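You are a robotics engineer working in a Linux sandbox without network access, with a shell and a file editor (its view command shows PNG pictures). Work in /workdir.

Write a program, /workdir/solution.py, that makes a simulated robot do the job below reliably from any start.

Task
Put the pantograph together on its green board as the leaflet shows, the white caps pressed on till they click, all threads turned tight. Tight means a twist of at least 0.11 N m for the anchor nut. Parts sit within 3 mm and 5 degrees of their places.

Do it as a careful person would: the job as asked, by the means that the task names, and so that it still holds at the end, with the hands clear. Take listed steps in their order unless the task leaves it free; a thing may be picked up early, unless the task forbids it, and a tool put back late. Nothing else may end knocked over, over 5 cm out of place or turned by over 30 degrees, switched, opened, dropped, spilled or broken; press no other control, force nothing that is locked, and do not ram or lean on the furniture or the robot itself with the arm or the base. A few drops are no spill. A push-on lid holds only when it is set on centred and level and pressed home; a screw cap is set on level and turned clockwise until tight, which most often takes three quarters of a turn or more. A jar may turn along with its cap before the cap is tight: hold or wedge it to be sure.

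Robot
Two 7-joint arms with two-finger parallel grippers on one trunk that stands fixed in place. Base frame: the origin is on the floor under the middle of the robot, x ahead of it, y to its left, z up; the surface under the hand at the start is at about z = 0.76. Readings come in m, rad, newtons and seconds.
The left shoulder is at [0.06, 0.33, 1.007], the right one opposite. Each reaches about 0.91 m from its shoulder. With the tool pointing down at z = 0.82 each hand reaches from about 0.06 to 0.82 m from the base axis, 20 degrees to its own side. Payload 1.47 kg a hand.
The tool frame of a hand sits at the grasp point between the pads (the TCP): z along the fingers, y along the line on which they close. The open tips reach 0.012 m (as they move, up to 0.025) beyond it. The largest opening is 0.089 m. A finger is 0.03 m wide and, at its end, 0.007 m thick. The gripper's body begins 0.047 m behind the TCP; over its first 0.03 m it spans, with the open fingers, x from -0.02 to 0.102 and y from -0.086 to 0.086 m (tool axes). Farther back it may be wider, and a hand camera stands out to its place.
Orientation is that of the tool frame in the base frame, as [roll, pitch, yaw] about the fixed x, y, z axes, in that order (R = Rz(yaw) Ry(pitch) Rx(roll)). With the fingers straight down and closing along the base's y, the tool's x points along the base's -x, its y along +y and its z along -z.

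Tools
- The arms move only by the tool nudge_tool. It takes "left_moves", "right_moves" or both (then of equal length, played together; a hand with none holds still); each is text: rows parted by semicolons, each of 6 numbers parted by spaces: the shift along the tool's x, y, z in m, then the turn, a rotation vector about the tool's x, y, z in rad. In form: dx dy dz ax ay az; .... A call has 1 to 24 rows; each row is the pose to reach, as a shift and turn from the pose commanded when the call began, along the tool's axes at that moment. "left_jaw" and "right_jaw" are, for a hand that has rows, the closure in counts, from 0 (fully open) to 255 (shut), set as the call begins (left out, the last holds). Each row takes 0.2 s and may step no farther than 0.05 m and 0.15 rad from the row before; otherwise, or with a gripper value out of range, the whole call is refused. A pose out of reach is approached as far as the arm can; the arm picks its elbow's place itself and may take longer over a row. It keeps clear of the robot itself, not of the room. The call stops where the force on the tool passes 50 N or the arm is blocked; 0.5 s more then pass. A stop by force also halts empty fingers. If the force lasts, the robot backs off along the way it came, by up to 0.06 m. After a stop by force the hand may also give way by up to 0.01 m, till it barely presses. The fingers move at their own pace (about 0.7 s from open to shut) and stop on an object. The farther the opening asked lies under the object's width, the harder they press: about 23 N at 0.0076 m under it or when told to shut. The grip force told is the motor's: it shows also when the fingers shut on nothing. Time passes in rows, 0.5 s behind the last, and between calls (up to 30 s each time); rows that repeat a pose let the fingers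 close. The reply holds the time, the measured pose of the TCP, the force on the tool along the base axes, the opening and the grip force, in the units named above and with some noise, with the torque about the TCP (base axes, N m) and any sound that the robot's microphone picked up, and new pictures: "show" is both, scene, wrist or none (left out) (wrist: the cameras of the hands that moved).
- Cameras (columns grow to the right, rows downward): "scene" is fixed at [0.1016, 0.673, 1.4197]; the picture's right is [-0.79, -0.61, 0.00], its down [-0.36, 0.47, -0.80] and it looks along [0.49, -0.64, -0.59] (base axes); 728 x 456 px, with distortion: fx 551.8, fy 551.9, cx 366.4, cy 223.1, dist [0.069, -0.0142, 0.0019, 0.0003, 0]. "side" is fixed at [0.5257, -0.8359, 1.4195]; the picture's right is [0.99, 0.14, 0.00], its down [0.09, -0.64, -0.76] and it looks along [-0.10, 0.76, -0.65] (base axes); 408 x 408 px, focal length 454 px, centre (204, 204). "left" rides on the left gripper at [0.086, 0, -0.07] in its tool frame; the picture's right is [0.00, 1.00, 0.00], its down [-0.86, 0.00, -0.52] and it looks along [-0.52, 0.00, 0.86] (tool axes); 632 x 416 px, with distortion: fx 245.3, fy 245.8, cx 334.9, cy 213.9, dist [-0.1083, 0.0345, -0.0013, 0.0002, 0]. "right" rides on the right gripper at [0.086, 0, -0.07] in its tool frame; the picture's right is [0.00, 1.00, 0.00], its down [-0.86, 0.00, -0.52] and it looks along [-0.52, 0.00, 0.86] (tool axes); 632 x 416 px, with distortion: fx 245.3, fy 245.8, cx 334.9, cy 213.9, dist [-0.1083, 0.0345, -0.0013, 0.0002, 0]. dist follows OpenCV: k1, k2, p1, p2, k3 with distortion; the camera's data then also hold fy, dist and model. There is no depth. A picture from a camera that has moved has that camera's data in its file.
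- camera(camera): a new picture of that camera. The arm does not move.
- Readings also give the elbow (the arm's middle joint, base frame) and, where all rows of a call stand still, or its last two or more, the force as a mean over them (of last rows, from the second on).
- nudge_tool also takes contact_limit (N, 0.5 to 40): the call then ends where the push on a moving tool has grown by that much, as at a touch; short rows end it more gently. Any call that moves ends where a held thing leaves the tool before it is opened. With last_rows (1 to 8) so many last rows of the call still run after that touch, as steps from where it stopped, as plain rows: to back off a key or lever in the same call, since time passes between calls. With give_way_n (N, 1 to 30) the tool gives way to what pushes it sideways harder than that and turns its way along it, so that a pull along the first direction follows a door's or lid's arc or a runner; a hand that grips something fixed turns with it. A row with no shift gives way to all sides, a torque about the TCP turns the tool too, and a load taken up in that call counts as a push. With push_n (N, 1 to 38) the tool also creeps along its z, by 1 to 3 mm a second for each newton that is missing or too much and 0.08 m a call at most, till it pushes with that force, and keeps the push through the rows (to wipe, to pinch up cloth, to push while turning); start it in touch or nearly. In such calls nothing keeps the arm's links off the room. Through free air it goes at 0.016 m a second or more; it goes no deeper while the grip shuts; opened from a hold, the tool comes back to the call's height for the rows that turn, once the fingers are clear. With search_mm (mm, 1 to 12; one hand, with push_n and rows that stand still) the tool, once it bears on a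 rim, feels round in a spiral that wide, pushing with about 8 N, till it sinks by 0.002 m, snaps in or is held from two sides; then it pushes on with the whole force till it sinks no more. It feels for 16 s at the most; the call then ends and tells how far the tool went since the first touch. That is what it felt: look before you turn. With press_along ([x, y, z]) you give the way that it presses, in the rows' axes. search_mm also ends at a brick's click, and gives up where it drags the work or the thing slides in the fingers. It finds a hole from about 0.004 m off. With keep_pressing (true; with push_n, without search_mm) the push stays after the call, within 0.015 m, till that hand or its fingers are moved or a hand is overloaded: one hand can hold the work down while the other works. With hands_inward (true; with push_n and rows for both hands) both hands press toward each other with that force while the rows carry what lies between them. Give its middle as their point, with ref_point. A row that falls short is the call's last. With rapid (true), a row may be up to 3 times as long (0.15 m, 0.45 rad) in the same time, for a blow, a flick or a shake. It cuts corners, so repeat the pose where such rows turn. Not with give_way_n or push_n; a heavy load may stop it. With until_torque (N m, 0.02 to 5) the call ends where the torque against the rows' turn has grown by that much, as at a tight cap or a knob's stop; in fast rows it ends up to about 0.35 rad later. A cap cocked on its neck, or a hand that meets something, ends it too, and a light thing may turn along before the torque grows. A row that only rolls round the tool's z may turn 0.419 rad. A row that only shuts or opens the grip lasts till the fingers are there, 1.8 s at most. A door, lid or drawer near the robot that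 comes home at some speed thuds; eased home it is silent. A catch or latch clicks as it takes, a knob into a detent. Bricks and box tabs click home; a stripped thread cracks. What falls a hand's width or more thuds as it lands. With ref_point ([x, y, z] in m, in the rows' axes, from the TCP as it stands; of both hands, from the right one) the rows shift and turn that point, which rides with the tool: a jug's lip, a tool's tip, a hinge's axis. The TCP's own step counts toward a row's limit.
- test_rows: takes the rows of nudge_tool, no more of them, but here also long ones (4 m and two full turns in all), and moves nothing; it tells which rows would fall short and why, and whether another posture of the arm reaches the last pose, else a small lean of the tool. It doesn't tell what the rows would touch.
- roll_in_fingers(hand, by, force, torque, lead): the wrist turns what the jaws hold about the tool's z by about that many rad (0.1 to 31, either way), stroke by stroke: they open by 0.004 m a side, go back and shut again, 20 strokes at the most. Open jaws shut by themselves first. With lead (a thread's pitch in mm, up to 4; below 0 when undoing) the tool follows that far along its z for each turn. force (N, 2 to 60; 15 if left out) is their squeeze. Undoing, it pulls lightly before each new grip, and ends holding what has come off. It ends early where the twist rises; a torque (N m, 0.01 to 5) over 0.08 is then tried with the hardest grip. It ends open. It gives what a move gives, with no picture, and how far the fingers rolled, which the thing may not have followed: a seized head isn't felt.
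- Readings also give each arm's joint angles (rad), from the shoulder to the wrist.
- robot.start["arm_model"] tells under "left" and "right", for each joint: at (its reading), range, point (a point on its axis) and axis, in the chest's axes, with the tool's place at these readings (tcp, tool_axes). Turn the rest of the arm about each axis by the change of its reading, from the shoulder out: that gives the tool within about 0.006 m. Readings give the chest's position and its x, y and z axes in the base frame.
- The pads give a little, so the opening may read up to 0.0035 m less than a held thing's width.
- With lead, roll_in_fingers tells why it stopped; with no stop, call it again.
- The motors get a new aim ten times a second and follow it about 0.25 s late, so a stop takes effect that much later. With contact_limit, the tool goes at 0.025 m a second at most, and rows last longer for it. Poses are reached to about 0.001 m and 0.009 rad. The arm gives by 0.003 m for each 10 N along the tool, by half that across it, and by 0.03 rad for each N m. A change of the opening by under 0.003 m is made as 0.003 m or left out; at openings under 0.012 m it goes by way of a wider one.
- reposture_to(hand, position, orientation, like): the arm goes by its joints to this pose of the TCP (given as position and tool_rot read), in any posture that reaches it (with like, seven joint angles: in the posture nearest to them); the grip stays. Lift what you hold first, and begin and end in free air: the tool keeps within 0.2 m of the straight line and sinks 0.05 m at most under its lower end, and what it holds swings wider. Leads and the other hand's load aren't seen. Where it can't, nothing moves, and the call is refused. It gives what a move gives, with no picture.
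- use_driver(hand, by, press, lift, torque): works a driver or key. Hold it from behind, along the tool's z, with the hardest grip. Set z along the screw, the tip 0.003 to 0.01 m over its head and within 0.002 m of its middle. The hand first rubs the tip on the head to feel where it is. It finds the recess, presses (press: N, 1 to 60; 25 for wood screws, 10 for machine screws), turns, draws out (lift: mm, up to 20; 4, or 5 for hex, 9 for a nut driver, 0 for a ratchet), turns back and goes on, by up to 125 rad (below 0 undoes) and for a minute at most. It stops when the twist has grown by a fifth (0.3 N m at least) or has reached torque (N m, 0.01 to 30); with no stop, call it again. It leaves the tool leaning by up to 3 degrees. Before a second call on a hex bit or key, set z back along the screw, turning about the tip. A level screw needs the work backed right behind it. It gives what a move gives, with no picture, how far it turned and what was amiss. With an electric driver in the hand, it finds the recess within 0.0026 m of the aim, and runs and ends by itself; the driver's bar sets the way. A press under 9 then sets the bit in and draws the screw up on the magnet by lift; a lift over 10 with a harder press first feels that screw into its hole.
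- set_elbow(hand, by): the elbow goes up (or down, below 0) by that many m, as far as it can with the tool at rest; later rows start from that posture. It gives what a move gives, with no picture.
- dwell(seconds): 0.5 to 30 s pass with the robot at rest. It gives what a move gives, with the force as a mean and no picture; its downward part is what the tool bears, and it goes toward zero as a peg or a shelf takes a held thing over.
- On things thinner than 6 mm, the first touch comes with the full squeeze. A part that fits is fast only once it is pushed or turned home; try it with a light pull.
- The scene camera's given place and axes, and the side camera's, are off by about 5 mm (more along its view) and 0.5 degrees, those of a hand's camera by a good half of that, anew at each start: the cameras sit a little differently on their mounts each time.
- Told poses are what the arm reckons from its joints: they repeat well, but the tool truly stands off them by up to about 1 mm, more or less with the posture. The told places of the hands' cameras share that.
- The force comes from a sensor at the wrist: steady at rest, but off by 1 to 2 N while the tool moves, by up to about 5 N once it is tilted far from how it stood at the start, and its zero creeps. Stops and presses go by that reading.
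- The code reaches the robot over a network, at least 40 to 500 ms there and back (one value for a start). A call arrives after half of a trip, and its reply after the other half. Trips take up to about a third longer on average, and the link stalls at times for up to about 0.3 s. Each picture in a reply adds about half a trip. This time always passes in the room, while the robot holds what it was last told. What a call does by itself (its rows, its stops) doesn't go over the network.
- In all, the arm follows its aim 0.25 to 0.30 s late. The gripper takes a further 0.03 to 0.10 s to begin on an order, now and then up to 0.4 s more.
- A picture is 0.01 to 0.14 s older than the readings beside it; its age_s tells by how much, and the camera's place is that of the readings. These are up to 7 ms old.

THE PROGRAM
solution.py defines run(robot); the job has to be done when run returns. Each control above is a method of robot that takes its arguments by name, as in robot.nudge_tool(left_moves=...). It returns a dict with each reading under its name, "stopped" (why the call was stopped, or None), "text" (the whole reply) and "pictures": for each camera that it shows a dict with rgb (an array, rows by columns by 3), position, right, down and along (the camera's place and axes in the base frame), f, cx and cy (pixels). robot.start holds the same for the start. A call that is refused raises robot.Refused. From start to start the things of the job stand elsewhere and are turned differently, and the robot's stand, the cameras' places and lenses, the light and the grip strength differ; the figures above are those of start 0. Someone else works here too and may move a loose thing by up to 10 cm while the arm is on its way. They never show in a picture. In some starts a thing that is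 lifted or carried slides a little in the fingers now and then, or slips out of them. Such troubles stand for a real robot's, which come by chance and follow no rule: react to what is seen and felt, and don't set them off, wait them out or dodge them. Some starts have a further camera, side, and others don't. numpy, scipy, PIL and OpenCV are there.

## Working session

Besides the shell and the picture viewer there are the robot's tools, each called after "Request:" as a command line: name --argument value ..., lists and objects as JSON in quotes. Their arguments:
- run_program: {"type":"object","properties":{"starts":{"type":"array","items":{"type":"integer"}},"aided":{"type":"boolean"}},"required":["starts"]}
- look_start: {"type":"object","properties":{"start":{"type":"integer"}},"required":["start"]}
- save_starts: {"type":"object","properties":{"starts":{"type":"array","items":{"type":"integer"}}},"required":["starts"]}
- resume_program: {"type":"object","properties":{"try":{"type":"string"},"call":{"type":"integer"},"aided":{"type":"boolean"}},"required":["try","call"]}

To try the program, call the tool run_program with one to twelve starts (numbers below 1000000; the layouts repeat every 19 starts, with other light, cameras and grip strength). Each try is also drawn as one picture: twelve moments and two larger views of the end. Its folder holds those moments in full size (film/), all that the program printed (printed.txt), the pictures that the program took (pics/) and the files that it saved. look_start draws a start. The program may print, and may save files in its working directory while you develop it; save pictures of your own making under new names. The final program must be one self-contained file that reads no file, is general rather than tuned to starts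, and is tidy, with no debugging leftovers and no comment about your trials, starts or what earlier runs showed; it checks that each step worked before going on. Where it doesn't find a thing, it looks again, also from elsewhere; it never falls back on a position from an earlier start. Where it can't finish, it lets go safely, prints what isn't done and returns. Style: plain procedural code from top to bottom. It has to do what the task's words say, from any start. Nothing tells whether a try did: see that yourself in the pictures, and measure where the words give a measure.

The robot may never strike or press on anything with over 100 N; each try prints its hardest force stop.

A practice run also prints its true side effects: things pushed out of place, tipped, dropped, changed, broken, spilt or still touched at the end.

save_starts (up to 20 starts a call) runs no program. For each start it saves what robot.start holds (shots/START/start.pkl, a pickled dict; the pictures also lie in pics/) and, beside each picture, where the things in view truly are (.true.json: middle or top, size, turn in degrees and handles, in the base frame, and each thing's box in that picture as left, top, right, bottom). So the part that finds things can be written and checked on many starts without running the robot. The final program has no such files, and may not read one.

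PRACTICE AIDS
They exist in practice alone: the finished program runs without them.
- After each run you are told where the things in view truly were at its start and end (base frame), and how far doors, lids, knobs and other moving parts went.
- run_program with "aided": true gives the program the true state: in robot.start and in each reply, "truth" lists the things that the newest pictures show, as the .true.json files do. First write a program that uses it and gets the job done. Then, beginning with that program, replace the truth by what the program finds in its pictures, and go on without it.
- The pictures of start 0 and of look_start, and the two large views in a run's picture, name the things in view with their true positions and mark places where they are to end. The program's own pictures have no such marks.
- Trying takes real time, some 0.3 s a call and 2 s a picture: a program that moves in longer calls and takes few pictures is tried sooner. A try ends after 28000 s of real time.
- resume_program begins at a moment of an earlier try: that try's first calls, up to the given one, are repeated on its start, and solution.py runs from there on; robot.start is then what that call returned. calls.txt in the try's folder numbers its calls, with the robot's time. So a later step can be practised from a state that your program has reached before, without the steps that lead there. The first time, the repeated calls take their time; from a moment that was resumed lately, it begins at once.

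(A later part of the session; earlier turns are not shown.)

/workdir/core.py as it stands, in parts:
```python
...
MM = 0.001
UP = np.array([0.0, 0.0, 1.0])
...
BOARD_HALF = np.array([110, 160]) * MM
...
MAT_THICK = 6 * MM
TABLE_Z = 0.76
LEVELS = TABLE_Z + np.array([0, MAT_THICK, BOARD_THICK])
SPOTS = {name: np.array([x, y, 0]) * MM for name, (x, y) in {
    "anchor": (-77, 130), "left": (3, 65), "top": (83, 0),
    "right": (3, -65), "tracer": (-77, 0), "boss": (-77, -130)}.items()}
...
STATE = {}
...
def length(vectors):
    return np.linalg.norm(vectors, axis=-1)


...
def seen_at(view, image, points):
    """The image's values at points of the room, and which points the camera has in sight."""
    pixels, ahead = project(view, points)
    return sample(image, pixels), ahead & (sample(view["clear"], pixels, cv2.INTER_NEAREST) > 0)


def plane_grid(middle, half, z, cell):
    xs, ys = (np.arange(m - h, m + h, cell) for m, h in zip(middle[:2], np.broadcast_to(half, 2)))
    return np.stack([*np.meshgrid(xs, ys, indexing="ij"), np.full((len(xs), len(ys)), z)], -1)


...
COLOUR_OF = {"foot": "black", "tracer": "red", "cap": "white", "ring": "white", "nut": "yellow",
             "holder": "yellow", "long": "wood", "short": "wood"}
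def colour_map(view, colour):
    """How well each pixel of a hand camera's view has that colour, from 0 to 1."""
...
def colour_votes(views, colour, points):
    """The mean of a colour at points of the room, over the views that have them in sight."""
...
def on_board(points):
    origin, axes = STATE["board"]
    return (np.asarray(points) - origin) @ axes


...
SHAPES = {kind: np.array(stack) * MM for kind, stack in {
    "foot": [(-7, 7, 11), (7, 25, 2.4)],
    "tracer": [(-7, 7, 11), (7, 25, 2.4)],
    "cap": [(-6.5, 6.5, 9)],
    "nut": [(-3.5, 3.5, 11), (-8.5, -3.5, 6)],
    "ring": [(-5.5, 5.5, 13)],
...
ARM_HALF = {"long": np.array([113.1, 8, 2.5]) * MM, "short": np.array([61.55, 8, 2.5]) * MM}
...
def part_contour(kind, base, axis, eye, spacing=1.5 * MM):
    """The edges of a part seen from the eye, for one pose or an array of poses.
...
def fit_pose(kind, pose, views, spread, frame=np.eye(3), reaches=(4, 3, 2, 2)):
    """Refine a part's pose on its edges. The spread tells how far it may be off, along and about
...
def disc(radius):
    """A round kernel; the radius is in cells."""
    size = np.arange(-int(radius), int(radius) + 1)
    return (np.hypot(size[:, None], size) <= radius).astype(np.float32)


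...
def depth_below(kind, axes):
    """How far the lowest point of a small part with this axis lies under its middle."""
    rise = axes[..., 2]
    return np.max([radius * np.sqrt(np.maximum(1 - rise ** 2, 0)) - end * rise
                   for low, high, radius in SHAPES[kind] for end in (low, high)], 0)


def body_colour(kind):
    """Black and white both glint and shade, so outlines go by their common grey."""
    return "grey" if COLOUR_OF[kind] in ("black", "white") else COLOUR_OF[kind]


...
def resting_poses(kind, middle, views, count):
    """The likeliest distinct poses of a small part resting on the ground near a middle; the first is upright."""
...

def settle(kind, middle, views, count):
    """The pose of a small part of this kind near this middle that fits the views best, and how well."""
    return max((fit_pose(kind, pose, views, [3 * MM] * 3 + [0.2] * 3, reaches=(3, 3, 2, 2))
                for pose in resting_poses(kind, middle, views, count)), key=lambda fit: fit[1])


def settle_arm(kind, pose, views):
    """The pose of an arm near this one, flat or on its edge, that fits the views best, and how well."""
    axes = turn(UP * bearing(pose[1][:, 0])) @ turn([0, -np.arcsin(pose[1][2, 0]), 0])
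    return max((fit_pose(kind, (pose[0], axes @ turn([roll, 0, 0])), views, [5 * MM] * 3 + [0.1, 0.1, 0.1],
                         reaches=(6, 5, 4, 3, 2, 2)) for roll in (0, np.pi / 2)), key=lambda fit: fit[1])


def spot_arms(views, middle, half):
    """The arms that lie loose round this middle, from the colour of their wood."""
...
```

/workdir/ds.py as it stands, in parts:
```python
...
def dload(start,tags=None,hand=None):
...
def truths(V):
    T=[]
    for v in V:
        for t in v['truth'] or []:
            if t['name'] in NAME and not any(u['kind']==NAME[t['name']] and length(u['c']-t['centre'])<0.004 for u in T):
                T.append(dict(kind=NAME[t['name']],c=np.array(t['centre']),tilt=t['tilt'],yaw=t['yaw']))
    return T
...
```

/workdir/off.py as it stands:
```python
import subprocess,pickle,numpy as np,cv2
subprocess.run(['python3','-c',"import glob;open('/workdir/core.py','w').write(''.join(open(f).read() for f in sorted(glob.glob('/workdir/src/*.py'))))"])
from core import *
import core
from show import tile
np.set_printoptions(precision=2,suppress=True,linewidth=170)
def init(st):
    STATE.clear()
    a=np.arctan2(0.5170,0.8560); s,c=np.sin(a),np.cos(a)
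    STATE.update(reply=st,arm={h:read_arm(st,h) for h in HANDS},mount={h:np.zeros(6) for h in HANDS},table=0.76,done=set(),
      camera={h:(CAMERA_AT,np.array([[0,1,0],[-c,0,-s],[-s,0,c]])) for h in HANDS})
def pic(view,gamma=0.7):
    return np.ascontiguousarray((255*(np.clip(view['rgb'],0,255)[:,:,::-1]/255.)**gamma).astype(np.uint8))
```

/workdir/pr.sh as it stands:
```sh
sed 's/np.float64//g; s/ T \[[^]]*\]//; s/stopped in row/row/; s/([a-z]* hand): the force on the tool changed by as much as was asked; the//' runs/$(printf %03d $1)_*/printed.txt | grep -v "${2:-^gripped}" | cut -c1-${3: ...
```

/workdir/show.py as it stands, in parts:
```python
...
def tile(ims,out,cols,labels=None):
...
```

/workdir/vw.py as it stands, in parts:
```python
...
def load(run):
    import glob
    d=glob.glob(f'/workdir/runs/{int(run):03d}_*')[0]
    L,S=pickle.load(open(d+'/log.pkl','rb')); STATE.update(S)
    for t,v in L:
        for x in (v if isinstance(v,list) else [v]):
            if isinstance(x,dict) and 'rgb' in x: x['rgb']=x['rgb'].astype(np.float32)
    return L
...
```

View /workdir/v/a.png

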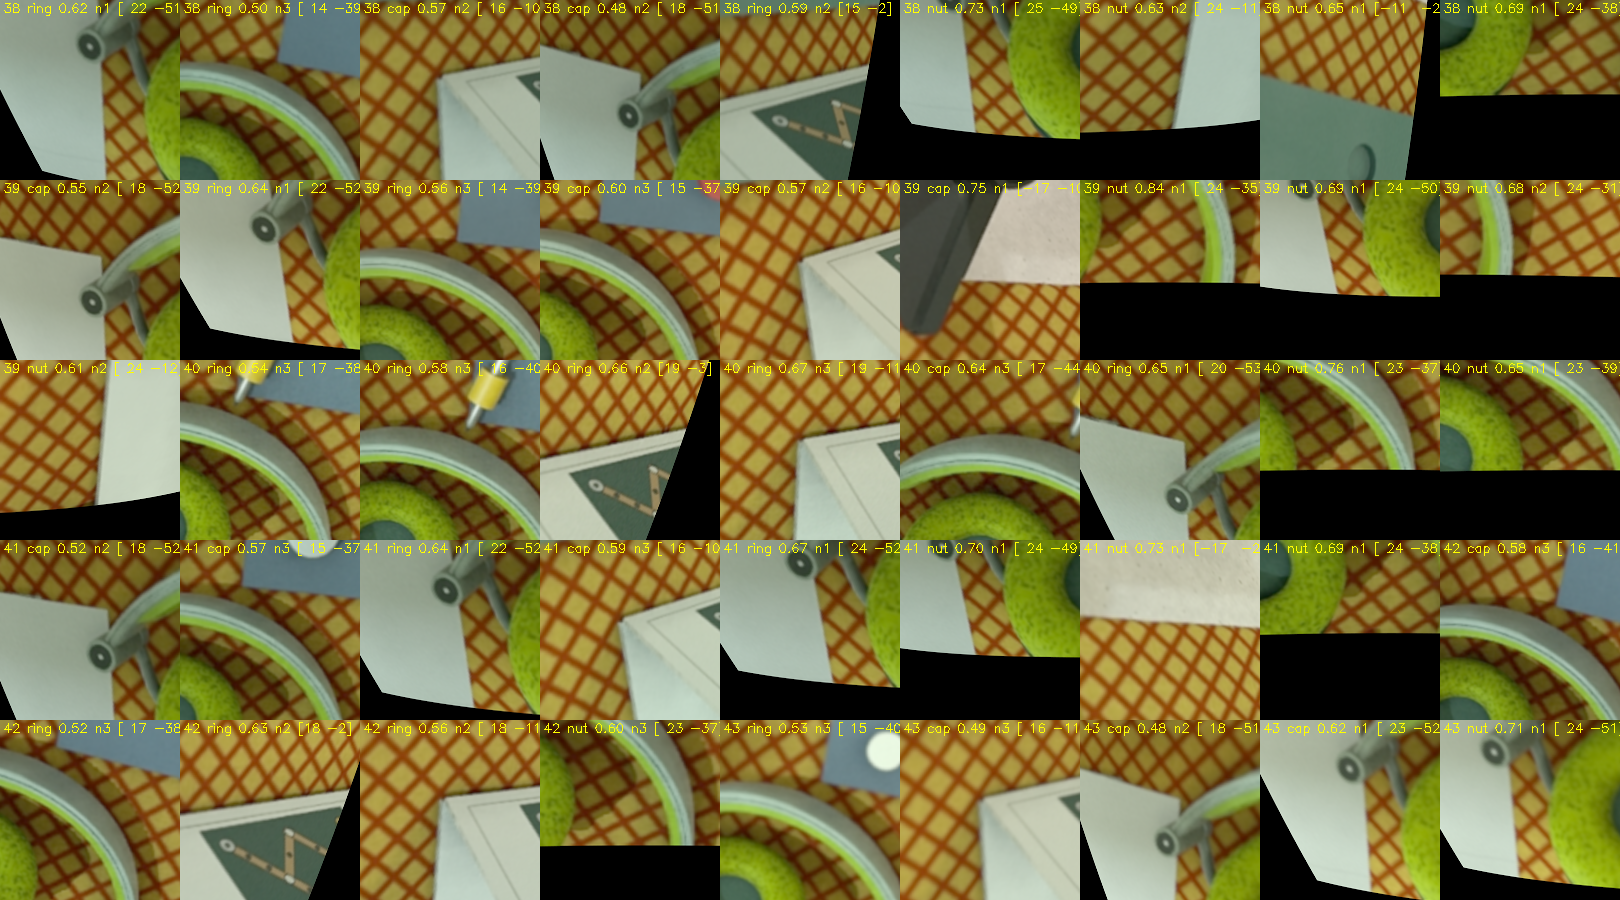

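```bash
cd /workdir && python3 - <<'E'
p='src/55_find.py'; s=open(p).read()
a=s.index('def settle(kind'); b=s.index('def settle_arm')
s=s[:a]+'''def likeness(kind, pose, edges, views):
    """How surely a small part lies in this pose: its edges are in place, its colour fills its
    outline and ends there, and it rests on something."""
    origin, axes = pose
    fill = spill = 0.0
    for view in views:
        points, _, outwards, _, outline = part_contour(kind, origin, axes[:, 2], view["place"], 2 * MM)
        body = outline & (length(np.cross(points - origin, axes[:, 2])) > 5 * MM)
        points, outwards = points[body], outwards[body]
        inside = np.r_[points - 2.5 * MM * outwards, (points + origin) / 2]
        fill += np.mean(np.multiply(*seen_at(view, colour_map(view, COLOUR_OF[kind]), inside)))
        spill += np.mean(seen_at(view, colour_map(view, body_colour(kind)), points + 3 * MM * outwards)[0])
    gap = np.abs(origin[2] - depth_below(kind, axes[:, 2]) - LEVELS).min()
    return edges + 0.5 * (fill - spill) / (len(views) + 0.5) - min(0.15, 0.03 * max(0, gap / MM - 1.5))


def settle(kind, middle, views, count):
    """The pose of a small part of this kind near this middle that fits the views best, and how well."""
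    fits = [fit_pose(kind, pose, views, [3 * MM] * 3 + [0.2] * 3, reaches=(3, 3, 2, 2))
            for pose in resting_poses(kind, middle, views, count)]
    return max(((pose, likeness(kind, pose, edges, views)) for pose, edges in fits), key=lambda fit: fit[1])


'''+s[b:]
open(p,'w').write(s)
E
(OMP_NUM_THREADS=1 python3 t2.py "range(38,48)" k1.pkl & OMP_NUM_THREADS=1 python3 t2.py "range(48,57)" k2.pkl; wait) 2>&1 | tail -1; cat > t4.py <<'E'
import pickle,numpy as np
from core import *
np.set_printoptions(precision=2,suppress=True,linewidth=200)
O=pickle.load(open('k1.pkl','rb'))+pickle.load(open('k2.pkl','rb'))
from collections import defaultdict
D=defaultdict(list)
for s,c,true,b,n,r,lb in O:
    if min(length((lb-p)[:2]) for p in SPOTS.values())<0.015: true=('post',0)
    for (k,cnt),v in r.items():
        D[true[0],true[1]>3,k,cnt].append(v+(n,))
    k=max(r,key=lambda k:r[k][0])
    if true[0] in SHAPES and k[0]!=true[0]: print('wrong',s,true,k)
for k in sorted(D):
    v=np.array(D[k]); p=lambda i:np.percentile(v[:,i],[0,10,50,90,100])
    if k[3]==8 or (k[0]==k[2]): print(k,len(v),'q',p(0),'n',p(6))
E
python3 t4.py
```

```text
  ret = ret.dtype.type(ret / rcount)
('cap', False, 'cap', 1) 68 q [1.06 1.13 1.21 1.24 1.29] n [2. 3. 3. 5. 5.]
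('cap', False, 'cap', 8) 68 q [1.08 1.13 1.21 1.25 1.29] n [2. 3. 3. 5. 5.]
('cap', False, 'foot', 8) 68 q [0.39 0.44 0.5  0.56 0.61] n [2. 3. 3. 5. 5.]
('cap', False, 'ring', 8) 68 q [0.53 0.57 0.64 0.72 0.76] n [2. 3. 3. 5. 5.]
('cap', True, 'cap', 1) 8 q [0.77 0.78 0.98 1.02 1.04] n [2.  2.7 3.  4.3 5. ]
('cap', True, 'cap', 8) 8 q [1.08 1.09 1.18 1.21 1.22] n [2.  2.7 3.  4.3 5. ]
('cap', True, 'foot', 8) 8 q [0.51 0.52 0.59 0.62 0.62] n [2.  2.7 3.  4.3 5. ]
('cap', True, 'ring', 8) 8 q [0.67 0.68 0.7  0.75 0.77] n [2.  2.7 3.  4.3 5. ]
('foot', False, 'cap', 8) 49 q [0.38 0.48 0.57 0.65 0.73] n [2. 3. 4. 5. 5.]
('foot', False, 'foot', 1) 49 q [0.89 0.95 1.02 1.07 1.1 ] n [2. 3. 4. 5. 5.]
('foot', False, 'foot', 8) 49 q [0.89 0.95 1.02 1.07 1.1 ] n [2. 3. 4. 5. 5.]
('foot', False, 'ring', 8) 49 q [0.32 0.44 0.48 0.54 0.61] n [2. 3. 4. 5. 5.]
('foot', True, 'cap', 8) 8 q [0.42 0.43 0.47 0.54 0.56] n [2.  2.7 3.  3.6 5. ]
('foot', True, 'foot', 1) 8 q [0.58 0.63 0.76 0.82 0.88] n [2.  2.7 3.  3.6 5. ]
('foot', True, 'foot', 8) 8 q [0.87 0.91 1.03 1.08 1.09] n [2.  2.7 3.  3.6 5. ]
('foot', True, 'ring', 8) 8 q [0.43 0.43 0.53 0.56 0.58] n [2.  2.7 3.  3.6 5. ]
('holder', True, 'holder', 1) 19 q [0.49 0.58 0.68 0.76 0.8 ] n [3. 3. 4. 5. 5.]
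('holder', True, 'holder', 8) 19 q [0.83 0.9  1.05 1.08 1.09] n [3. 3. 4. 5. 5.]
('holder', True, 'nut', 8) 19 q [0.74 0.8  0.85 0.9  0.93] n [3. 3. 4. 5. 5.]
('none', False, 'cap', 8) 131 q [0.31 0.46 0.66 0.78 0.91] n [1. 2. 2. 3. 5.]
('none', False, 'foot', 8) 131 q [-0.01  0.17  0.35  0.71  0.78] n [1. 2. 2. 3. 5.]
('none', False, 'holder', 8) 66 q [0.37 0.5  0.57 0.68 1.04] n [1. 1. 2. 2. 4.]
('none', False, 'nut', 8) 66 q [0.61 0.65 0.73 0.88 0.98] n [1. 1. 2. 2. 4.]
('none', False, 'ring', 8) 131 q [0.3  0.42 0.63 0.84 0.93] n [1. 2. 2. 3. 5.]
('nut', False, 'holder', 8) 16 q [0.49 0.59 0.67 0.72 0.73] n [2.  2.5 4.  5.  5. ]
('nut', False, 'nut', 1) 16 q [0.83 0.91 1.14 1.2  1.21] n [2.  2.5 4.  5.  5. ]
('nut', False, 'nut', 8) 16 q [0.84 0.91 1.14 1.2  1.21] n [2.  2.5 4.  5.  5. ]
('nut', True, 'holder', 8) 3 q [0.64 0.64 0.65 0.68 0.68] n [2.  2.4 4.  4.  4. ]
('nut', True, 'nut', 1) 3 q [0.62 0.64 0.71 0.93 0.98] n [2.  2.4 4.  4.  4. ]
('nut', True, 'nut', 8) 3 q [0.79 0.82 0.95 0.99 1.  ] n [2.  2.4 4.  4.  4. ]
('post', False, 'cap', 8) 18 q [0.68 0.72 0.79 0.85 0.91] n [2.  2.7 3.  4.  4. ]
('post', False, 'foot', 8) 18 q [0.62 0.69 0.75 0.8  0.82] n [2.  2.7 3.  4.  4. ]
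('post', False, 'holder', 8) 1 q [0.76 0.76 0.76 0.76 0.76] n [3. 3. 3. 3. 3.]
('post', False, 'nut', 8) 1 q [0.98 0.98 0.98 0.98 0.98] n [3. 3. 3. 3. 3.]
('post', False, 'ring', 8) 18 q [0.68 0.7  0.78 0.83 0.85] n [2.  2.7 3.  4.  4. ]
('ring', False, 'cap', 8) 17 q [0.61 0.7  0.77 0.85 0.92] n [2. 3. 4. 5. 5.]
('ring', False, 'foot', 8) 17 q [0.49 0.5  0.53 0.65 0.72] n [2. 3. 4. 5. 5.]
('ring', False, 'ring', 1) 17 q [0.9  1.   1.08 1.13 1.16] n [2. 3. 4. 5. 5.]
('ring', False, 'ring', 8) 17 q [0.91 1.01 1.09 1.14 1.17] n [2. 3. 4. 5. 5.]
('ring', True, 'cap', 8) 2 q [0.81 0.82 0.85 0.89 0.89] n [2.  2.2 3.  3.8 4. ]
('ring', True, 'foot', 8) 2 q [0.54 0.56 0.64 0.71 0.73] n [2.  2.2 3.  3.8 4. ]
('ring', True, 'ring', 1) 2 q [0.99 0.99 0.99 0.99 0.99] n [2.  2.2 3.  3.8 4. ]
('ring', True, 'ring', 8) 2 q [0.99 0.99 0.99 0.99 0.99] n [2.  2.2 3.  3.8 4. ]
('tracer', False, 'tracer', 1) 14 q [1.09 1.12 1.16 1.22 1.23] n [2. 3. 3. 5. 5.]
('tracer', False, 'tracer', 8) 14 q [1.09 1.12 1.16 1.23 1.23] n [2. 3. 3. 5. 5.]
('tracer', True, 'tracer', 1) 5 q [0.76 0.78 0.86 0.98 1.  ] n [2.  2.4 5.  5.  5. ]
('tracer', True, 'tracer', 8) 5 q [0.94 0.97 1.07 1.08 1.08] n [2.  2.4 5.  5.  5. ]
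```

```bash
cd /workdir && cat > src/60_relief.py <<'E'
# ---------------------------------------------------------------- what stands in the way

CELL = 2 * MM
MAP_HALF = np.array([0.4, 0.68])


def cells(points):
    """The indices of points in a height map."""
    index = ((points[..., :2] - STATE["home"][:2] + MAP_HALF) / CELL).round().astype(int)
    return tuple(np.moveaxis(np.clip(index, 0, (2 * MAP_HALF / CELL).round().astype(int) - 1), -1, 0))


def grow(image, radius):
    return cv2.dilate(image.astype(np.float32), disc(radius / CELL).astype(np.uint8))


def wider_than(mask, radius):
    return grow(grow(~mask, radius) == 0, radius) > 0


def lattice(box, spacing):
    """Points all over the faces of a box."""
    sides = [np.linspace(low, high, int((high - low) / spacing) + 2) for low, high in box]
    points = np.stack(np.meshgrid(*sides), -1).reshape(-1, 3)
    return points[(points[:, :, None] == np.array(box)).any((1, 2))]


@lru_cache
def surface(kind):
    """Points all over a part, in its own frame."""
    if kind in ARM_HALF:
        return lattice([(-half, half) for half in ARM_HALF[kind]], 1.8 * MM)
    pieces = []
    for low, high, radius in SHAPES[kind]:
        points = lattice([(-radius, radius), (-radius, radius), (low, high)], 1.2 * MM)
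        points[:, :2] *= np.minimum(1, radius / (length(points[:, :2]) + 1e-9))[:, None]
        pieces.append(points)
    return np.concatenate(pieces)


def stamp(heights, kind, pose):
    points = pose[0] + surface(kind) @ pose[1].T
    np.maximum.at(heights, cells(points), points[:, 2])


def over_board(points, margin):
    return (np.abs(on_board(points)[..., :2]) < BOARD_HALF + margin).all(-1)


def map_table(views):
    """Map the bare table and its mats, and the heights of the things that aren't part of the job."""
    grid = plane_grid(STATE["home"], MAP_HALF - 1e-6, TABLE_Z + 3 * MM, CELL)
    bare = [sum(colour_map(view, name) for name in ("mat", "yellow", "lattice")) for view in views]
    ground = over_board(grid, 4 * MM)
    for view, image in zip(views, bare):
        value, in_sight = seen_at(view, image, grid)
        ground |= in_sight & (value > 0.6)
    labels = ndimage.label(ground)[0]
    ground &= (np.bincount(labels.ravel()) > 0.02 / CELL ** 2)[labels]
    # Unknown cells before the table's near edge or beside it are floor; those further on are things.
    table = ndimage.minimum_filter1d(np.maximum.accumulate(ground, 0), 31, axis=1)
    things = table & ~ground
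    heights = np.zeros(ground.shape, np.float32)
    around = table & (grow(wider_than(things, 3 * MM), 0.04) > 0)
    for rise in np.array([0, 10, 22, 36, 50]) * MM:
        points = grid[around] + UP * rise
        for view, image in zip(views, bare):
            value, in_sight = seen_at(view, image + colour_map(view, "board"), points)
            ray = points - view["place"]
            behind = cells(points - ray * (rise / ray[:, 2:]))
            points = points[~(in_sight & ((ground[behind] & (value > 0.6)) | ~table[behind]))]
        heights[cells(points)] = rise + 0.015
    parts = np.zeros_like(heights)
    for part in STATE["loose"]:
        stamp(parts, part["kind"], part["pose"])
    foreign = (grow(parts, 5 * MM) == 0) & ~over_board(grid, 6 * MM)
    heights *= wider_than((heights > 0) & foreign, 2 * MM)
    # A wide thing may be as tall as a leaning card that hides that much of the table.
    depth = ndimage.distance_transform_edt(things) * CELL
    heights = np.maximum(heights, np.minimum(0.02 + 2.75 * depth, 0.3) * wider_than(things & foreign, 0.022))
    mats = wider_than(colour_votes(views, "mat", grid + UP * 3 * MM) > 0.45, 2 * MM)
    mats = ~wider_than(~mats, 0.016) & ~wider_than(colour_votes(views, "mat", grid) < 0.1, 0.004) | mats
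    STATE["table"] = (TABLE_Z + np.maximum(heights, MAT_THICK * mats)).astype(np.float32)
    STATE["grid"], STATE["ground"] = grid, ground
E
cat > t.py <<'E'
from ds import *
ims=[]
for s in eval(sys.argv[1]):
    B,L=dload(s,['survey'],'left'); cl=L['cal']; tl=STATE['tint']['left']
    A,L=dload(s,['survey'],'right'); STATE['tint']['left']=tl
    STATE['loose']=[dict(kind=k,pose=p) for k,p,sc,e in spot_arms(B,STATE['home']+[0,0.24,0],[0.26,0.28])]
    for t in truths(A):
        if t['kind'] in SHAPES:
            W=[v for v in A if seen_at(v,v['clear'],t['c'][None])[1][0]]
            STATE['loose'].append(dict(kind=t['kind'],pose=settle(t['kind'],t['c'],W,1 if t['tilt']<3 else 8)[0]))
    t0=time.time(); map_table(A+B+cl+L['cal']); print(time.time()-t0)
    H=STATE['table'].copy()
    im=cv2.applyColorMap((np.sqrt(np.clip((H-0.76)/0.3,0,1))*255).astype(np.uint8),cv2.COLORMAP_TURBO)
    P=np.zeros_like(H)
    for p in STATE['loose']: stamp(P,p['kind'],p['pose'])
    im[P>0]=255; im[over_board(STATE['grid'],0)]=(0,120,0)
    ims.append(im[::-1,::-1][40:330].copy())
tile(ims,'v/a.png',2,eval(sys.argv[1]))
E
python3 t.py "[38,39,40,43,50,52,55,56]"
```

```text
4.20046854019165
5.038199424743652
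4.948123455047607
5.664819717407227
3.9300742149353027
3.0377564430236816
3.46177077293396
4.058425188064575
```

View /workdir/v/a.png

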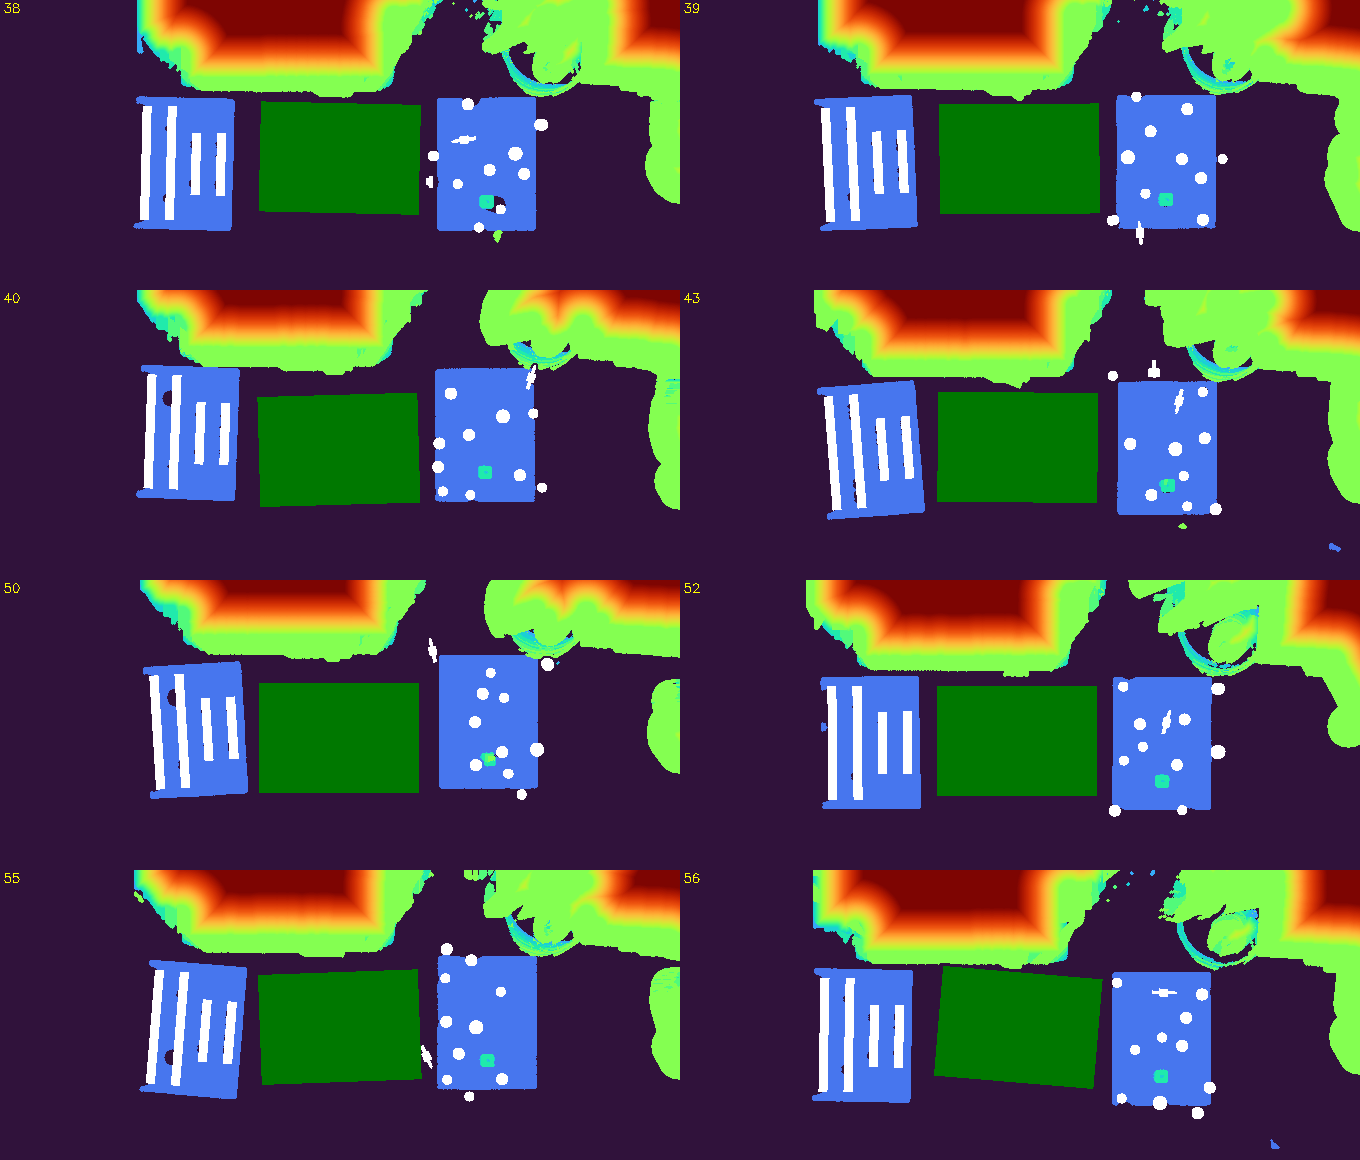

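```bash
cd /workdir && cat > t3.py <<'E'
from ds import *
B,L=dload(43,['survey','near'],'left')
C,L=dload(38,['survey','near'],'left')
tile([pic(v)[::-1,::-1] for v in (B[0],B[5],B[7],C[3])],'v/a.png',2)
E
python3 t3.py
```

```text
(no output)
```

View /workdir/v/a.png

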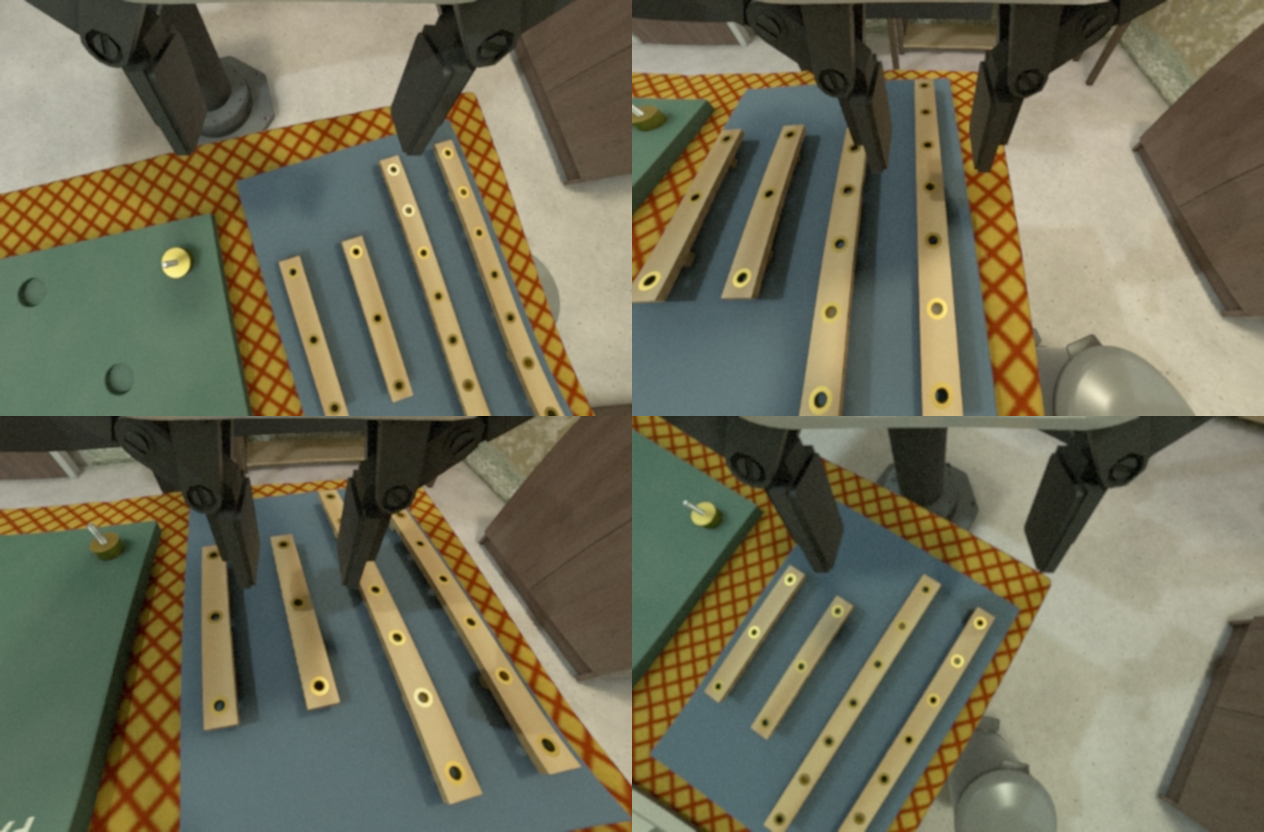

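```bash
cd /workdir && grep -h -i "heard\|roll \|left the tool" runs/01[0-9]_*/printed.txt | cut -c1-620 | sed 's/np.float64//g' | awk '!s[substr($0,1,5) substr($0,length($0)-60)]++' | head -14; tail -3 runs/018_*/calls.txt | cut -c1-300; python3 - <<'E'
import pickle
st=pickle.load(open('/workdir/shots/0/start.pkl','rb')); print(st.keys()); print(st['arm_model']['right']['range'])
L,S=pickle.load(open('/workdir/runs/018_start25/log.pkl','rb')); print(S.get('last',{}).keys())
E
grep -h "^right (\|^left (" runs/02[1-3]_*/printed.txt | cut -c1-60 | sed 's/np.float64//g' | head -50 | awk '{print $2,$3}' | cut -c1-7 | tr '\n' ' '
```

```text
<run_path>.Setback: the left hand was stopped: stopped in row 8 (left hand): the held thing left the tool; the commanded pose is now the measured one
push 16 t 346.1 p [617.6  16.4 818.5] F [-3.7 -1.3 15.6] T [-0.01  0.14  0.  ] w 18.0 g 27.8 stop  ['heard: snap']
push 14 t 345.8 p [617.6  17.5 818. ] F [-3.2 -2.6 13.3] T [-0.04  0.11  0.01] w 18.0 g 28.1 stop  ['heard: snap']
press t 341.7 p [617.1  17.  818.3] F [-0.6 -0.1  1.4] T [ 0.04  0.01 -0.01] w 18.0 g 28.4 stop stopped in row 15 (right hand): the force on the tool changed by as much as was asked; the ['heard: snap']
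roll t 513.7 p [466.5 158.3 818.8] F [-0.2 -0.2 -0.1] T [0.01 0.01 0.02] w 32.5 g 0.2 stop  ['fingers rolled: 12.008', 'strokes: 6']
roll t 555.0 p [466.5 157.4 817.1] F [-0.2  0.   0.1] T [-0.02  0.    0.01] w 31.6 g 0.1 stop  ['fingers rolled: 12.008', 'strokes: 5']
roll t 605.5 p [467.4 157.4 815.4] F [-0.3 -0.2  0. ] T [ 0.01 -0.01  0.  ] w 31.6 g 0.0 stop  ['fingers rolled: 12.008', 'strokes: 5']
roll t 628.6 p [467.4 157.  815.3] F [-0.2 -0.1 -0.2] T [0.   0.01 0.01] w 31.6 g 0.0 stop the twist at the wrist rose to the torque asked for ['fingers rolled: 1.1', 'strokes: 3']
roll t 641.1 p [467.3 157.  815.3] F [-0.4  0.  -0.2] T [-0.03 -0.01  0.  ] w 31.6 g 0.0 stop the twist at the wrist rose to the torque asked for ['fingers rolled: 0.017', 'strokes: 2']
264 663.7 s nudge_tool
265 665.3 s nudge_tool
266 669.5 s nudge_tool
dict_keys(['stopped', 'text', 'time_s', 'left_position', 'left_tool_rot', 'left_wrist_force', 'left_ft_torque', 'left_grip_width', 'left_gripper_force', 'left_joint angles', 'left_elbow', 'right_position', 'right_tool_rot', 'right_wrist_force', 'right_ft_torque', 'right_grip_width', 'right_gripper_force', 'right_joint angles', 'right_elbow', 'chest position', 'chest axes', 'pictures', 'arm_model'])
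[[-3.05433, 3.05433], [-2.02458, 2.05949], [-3.05433, 3.05433], [-0.05236, 3.15905], [-3.05433, 3.05433], [-1.65806, 3.10669], [-3.05433, 3.05433]]
dict_keys(['stopped', 'text', 'time_s', 'left_position', 'left_tool_rot', 'left_wrist_force', 'left_ft_torque', 'left_grip_width', 'left_gripper_force', 'left_joint angles', 'left_elbow', 'right_position', 'right_tool_rot', 'right_wrist_force', 'right_ft_torque', 'right_grip_width', 'right_gripper_force', 'right_joint angles', 'right_elbow', "right joints allow a turn about the tool's z of", 'chest position', 'chest axes', 'truth'])
((0.856 ((0.863 ((0.787 ((0.862 ((0.858 ((0.870 ((0.864 ((0.819 ((0.861 ((0.848 ((0.823 ((0.846 ((0.862 ((0.822 ((0.855 ((0.881 ((0.892 ((0.855 ((0.847 ((0.868 ((0.895 ((0.858 ((0.860 ((0.869 ((0.780 ((0.845 ((0.871 ((0.852 ((0.802 ((0.819 ((0.841 ((0.869 ((0.864 ((0.865 ((0.846 ((0.854 ((0.880 
```

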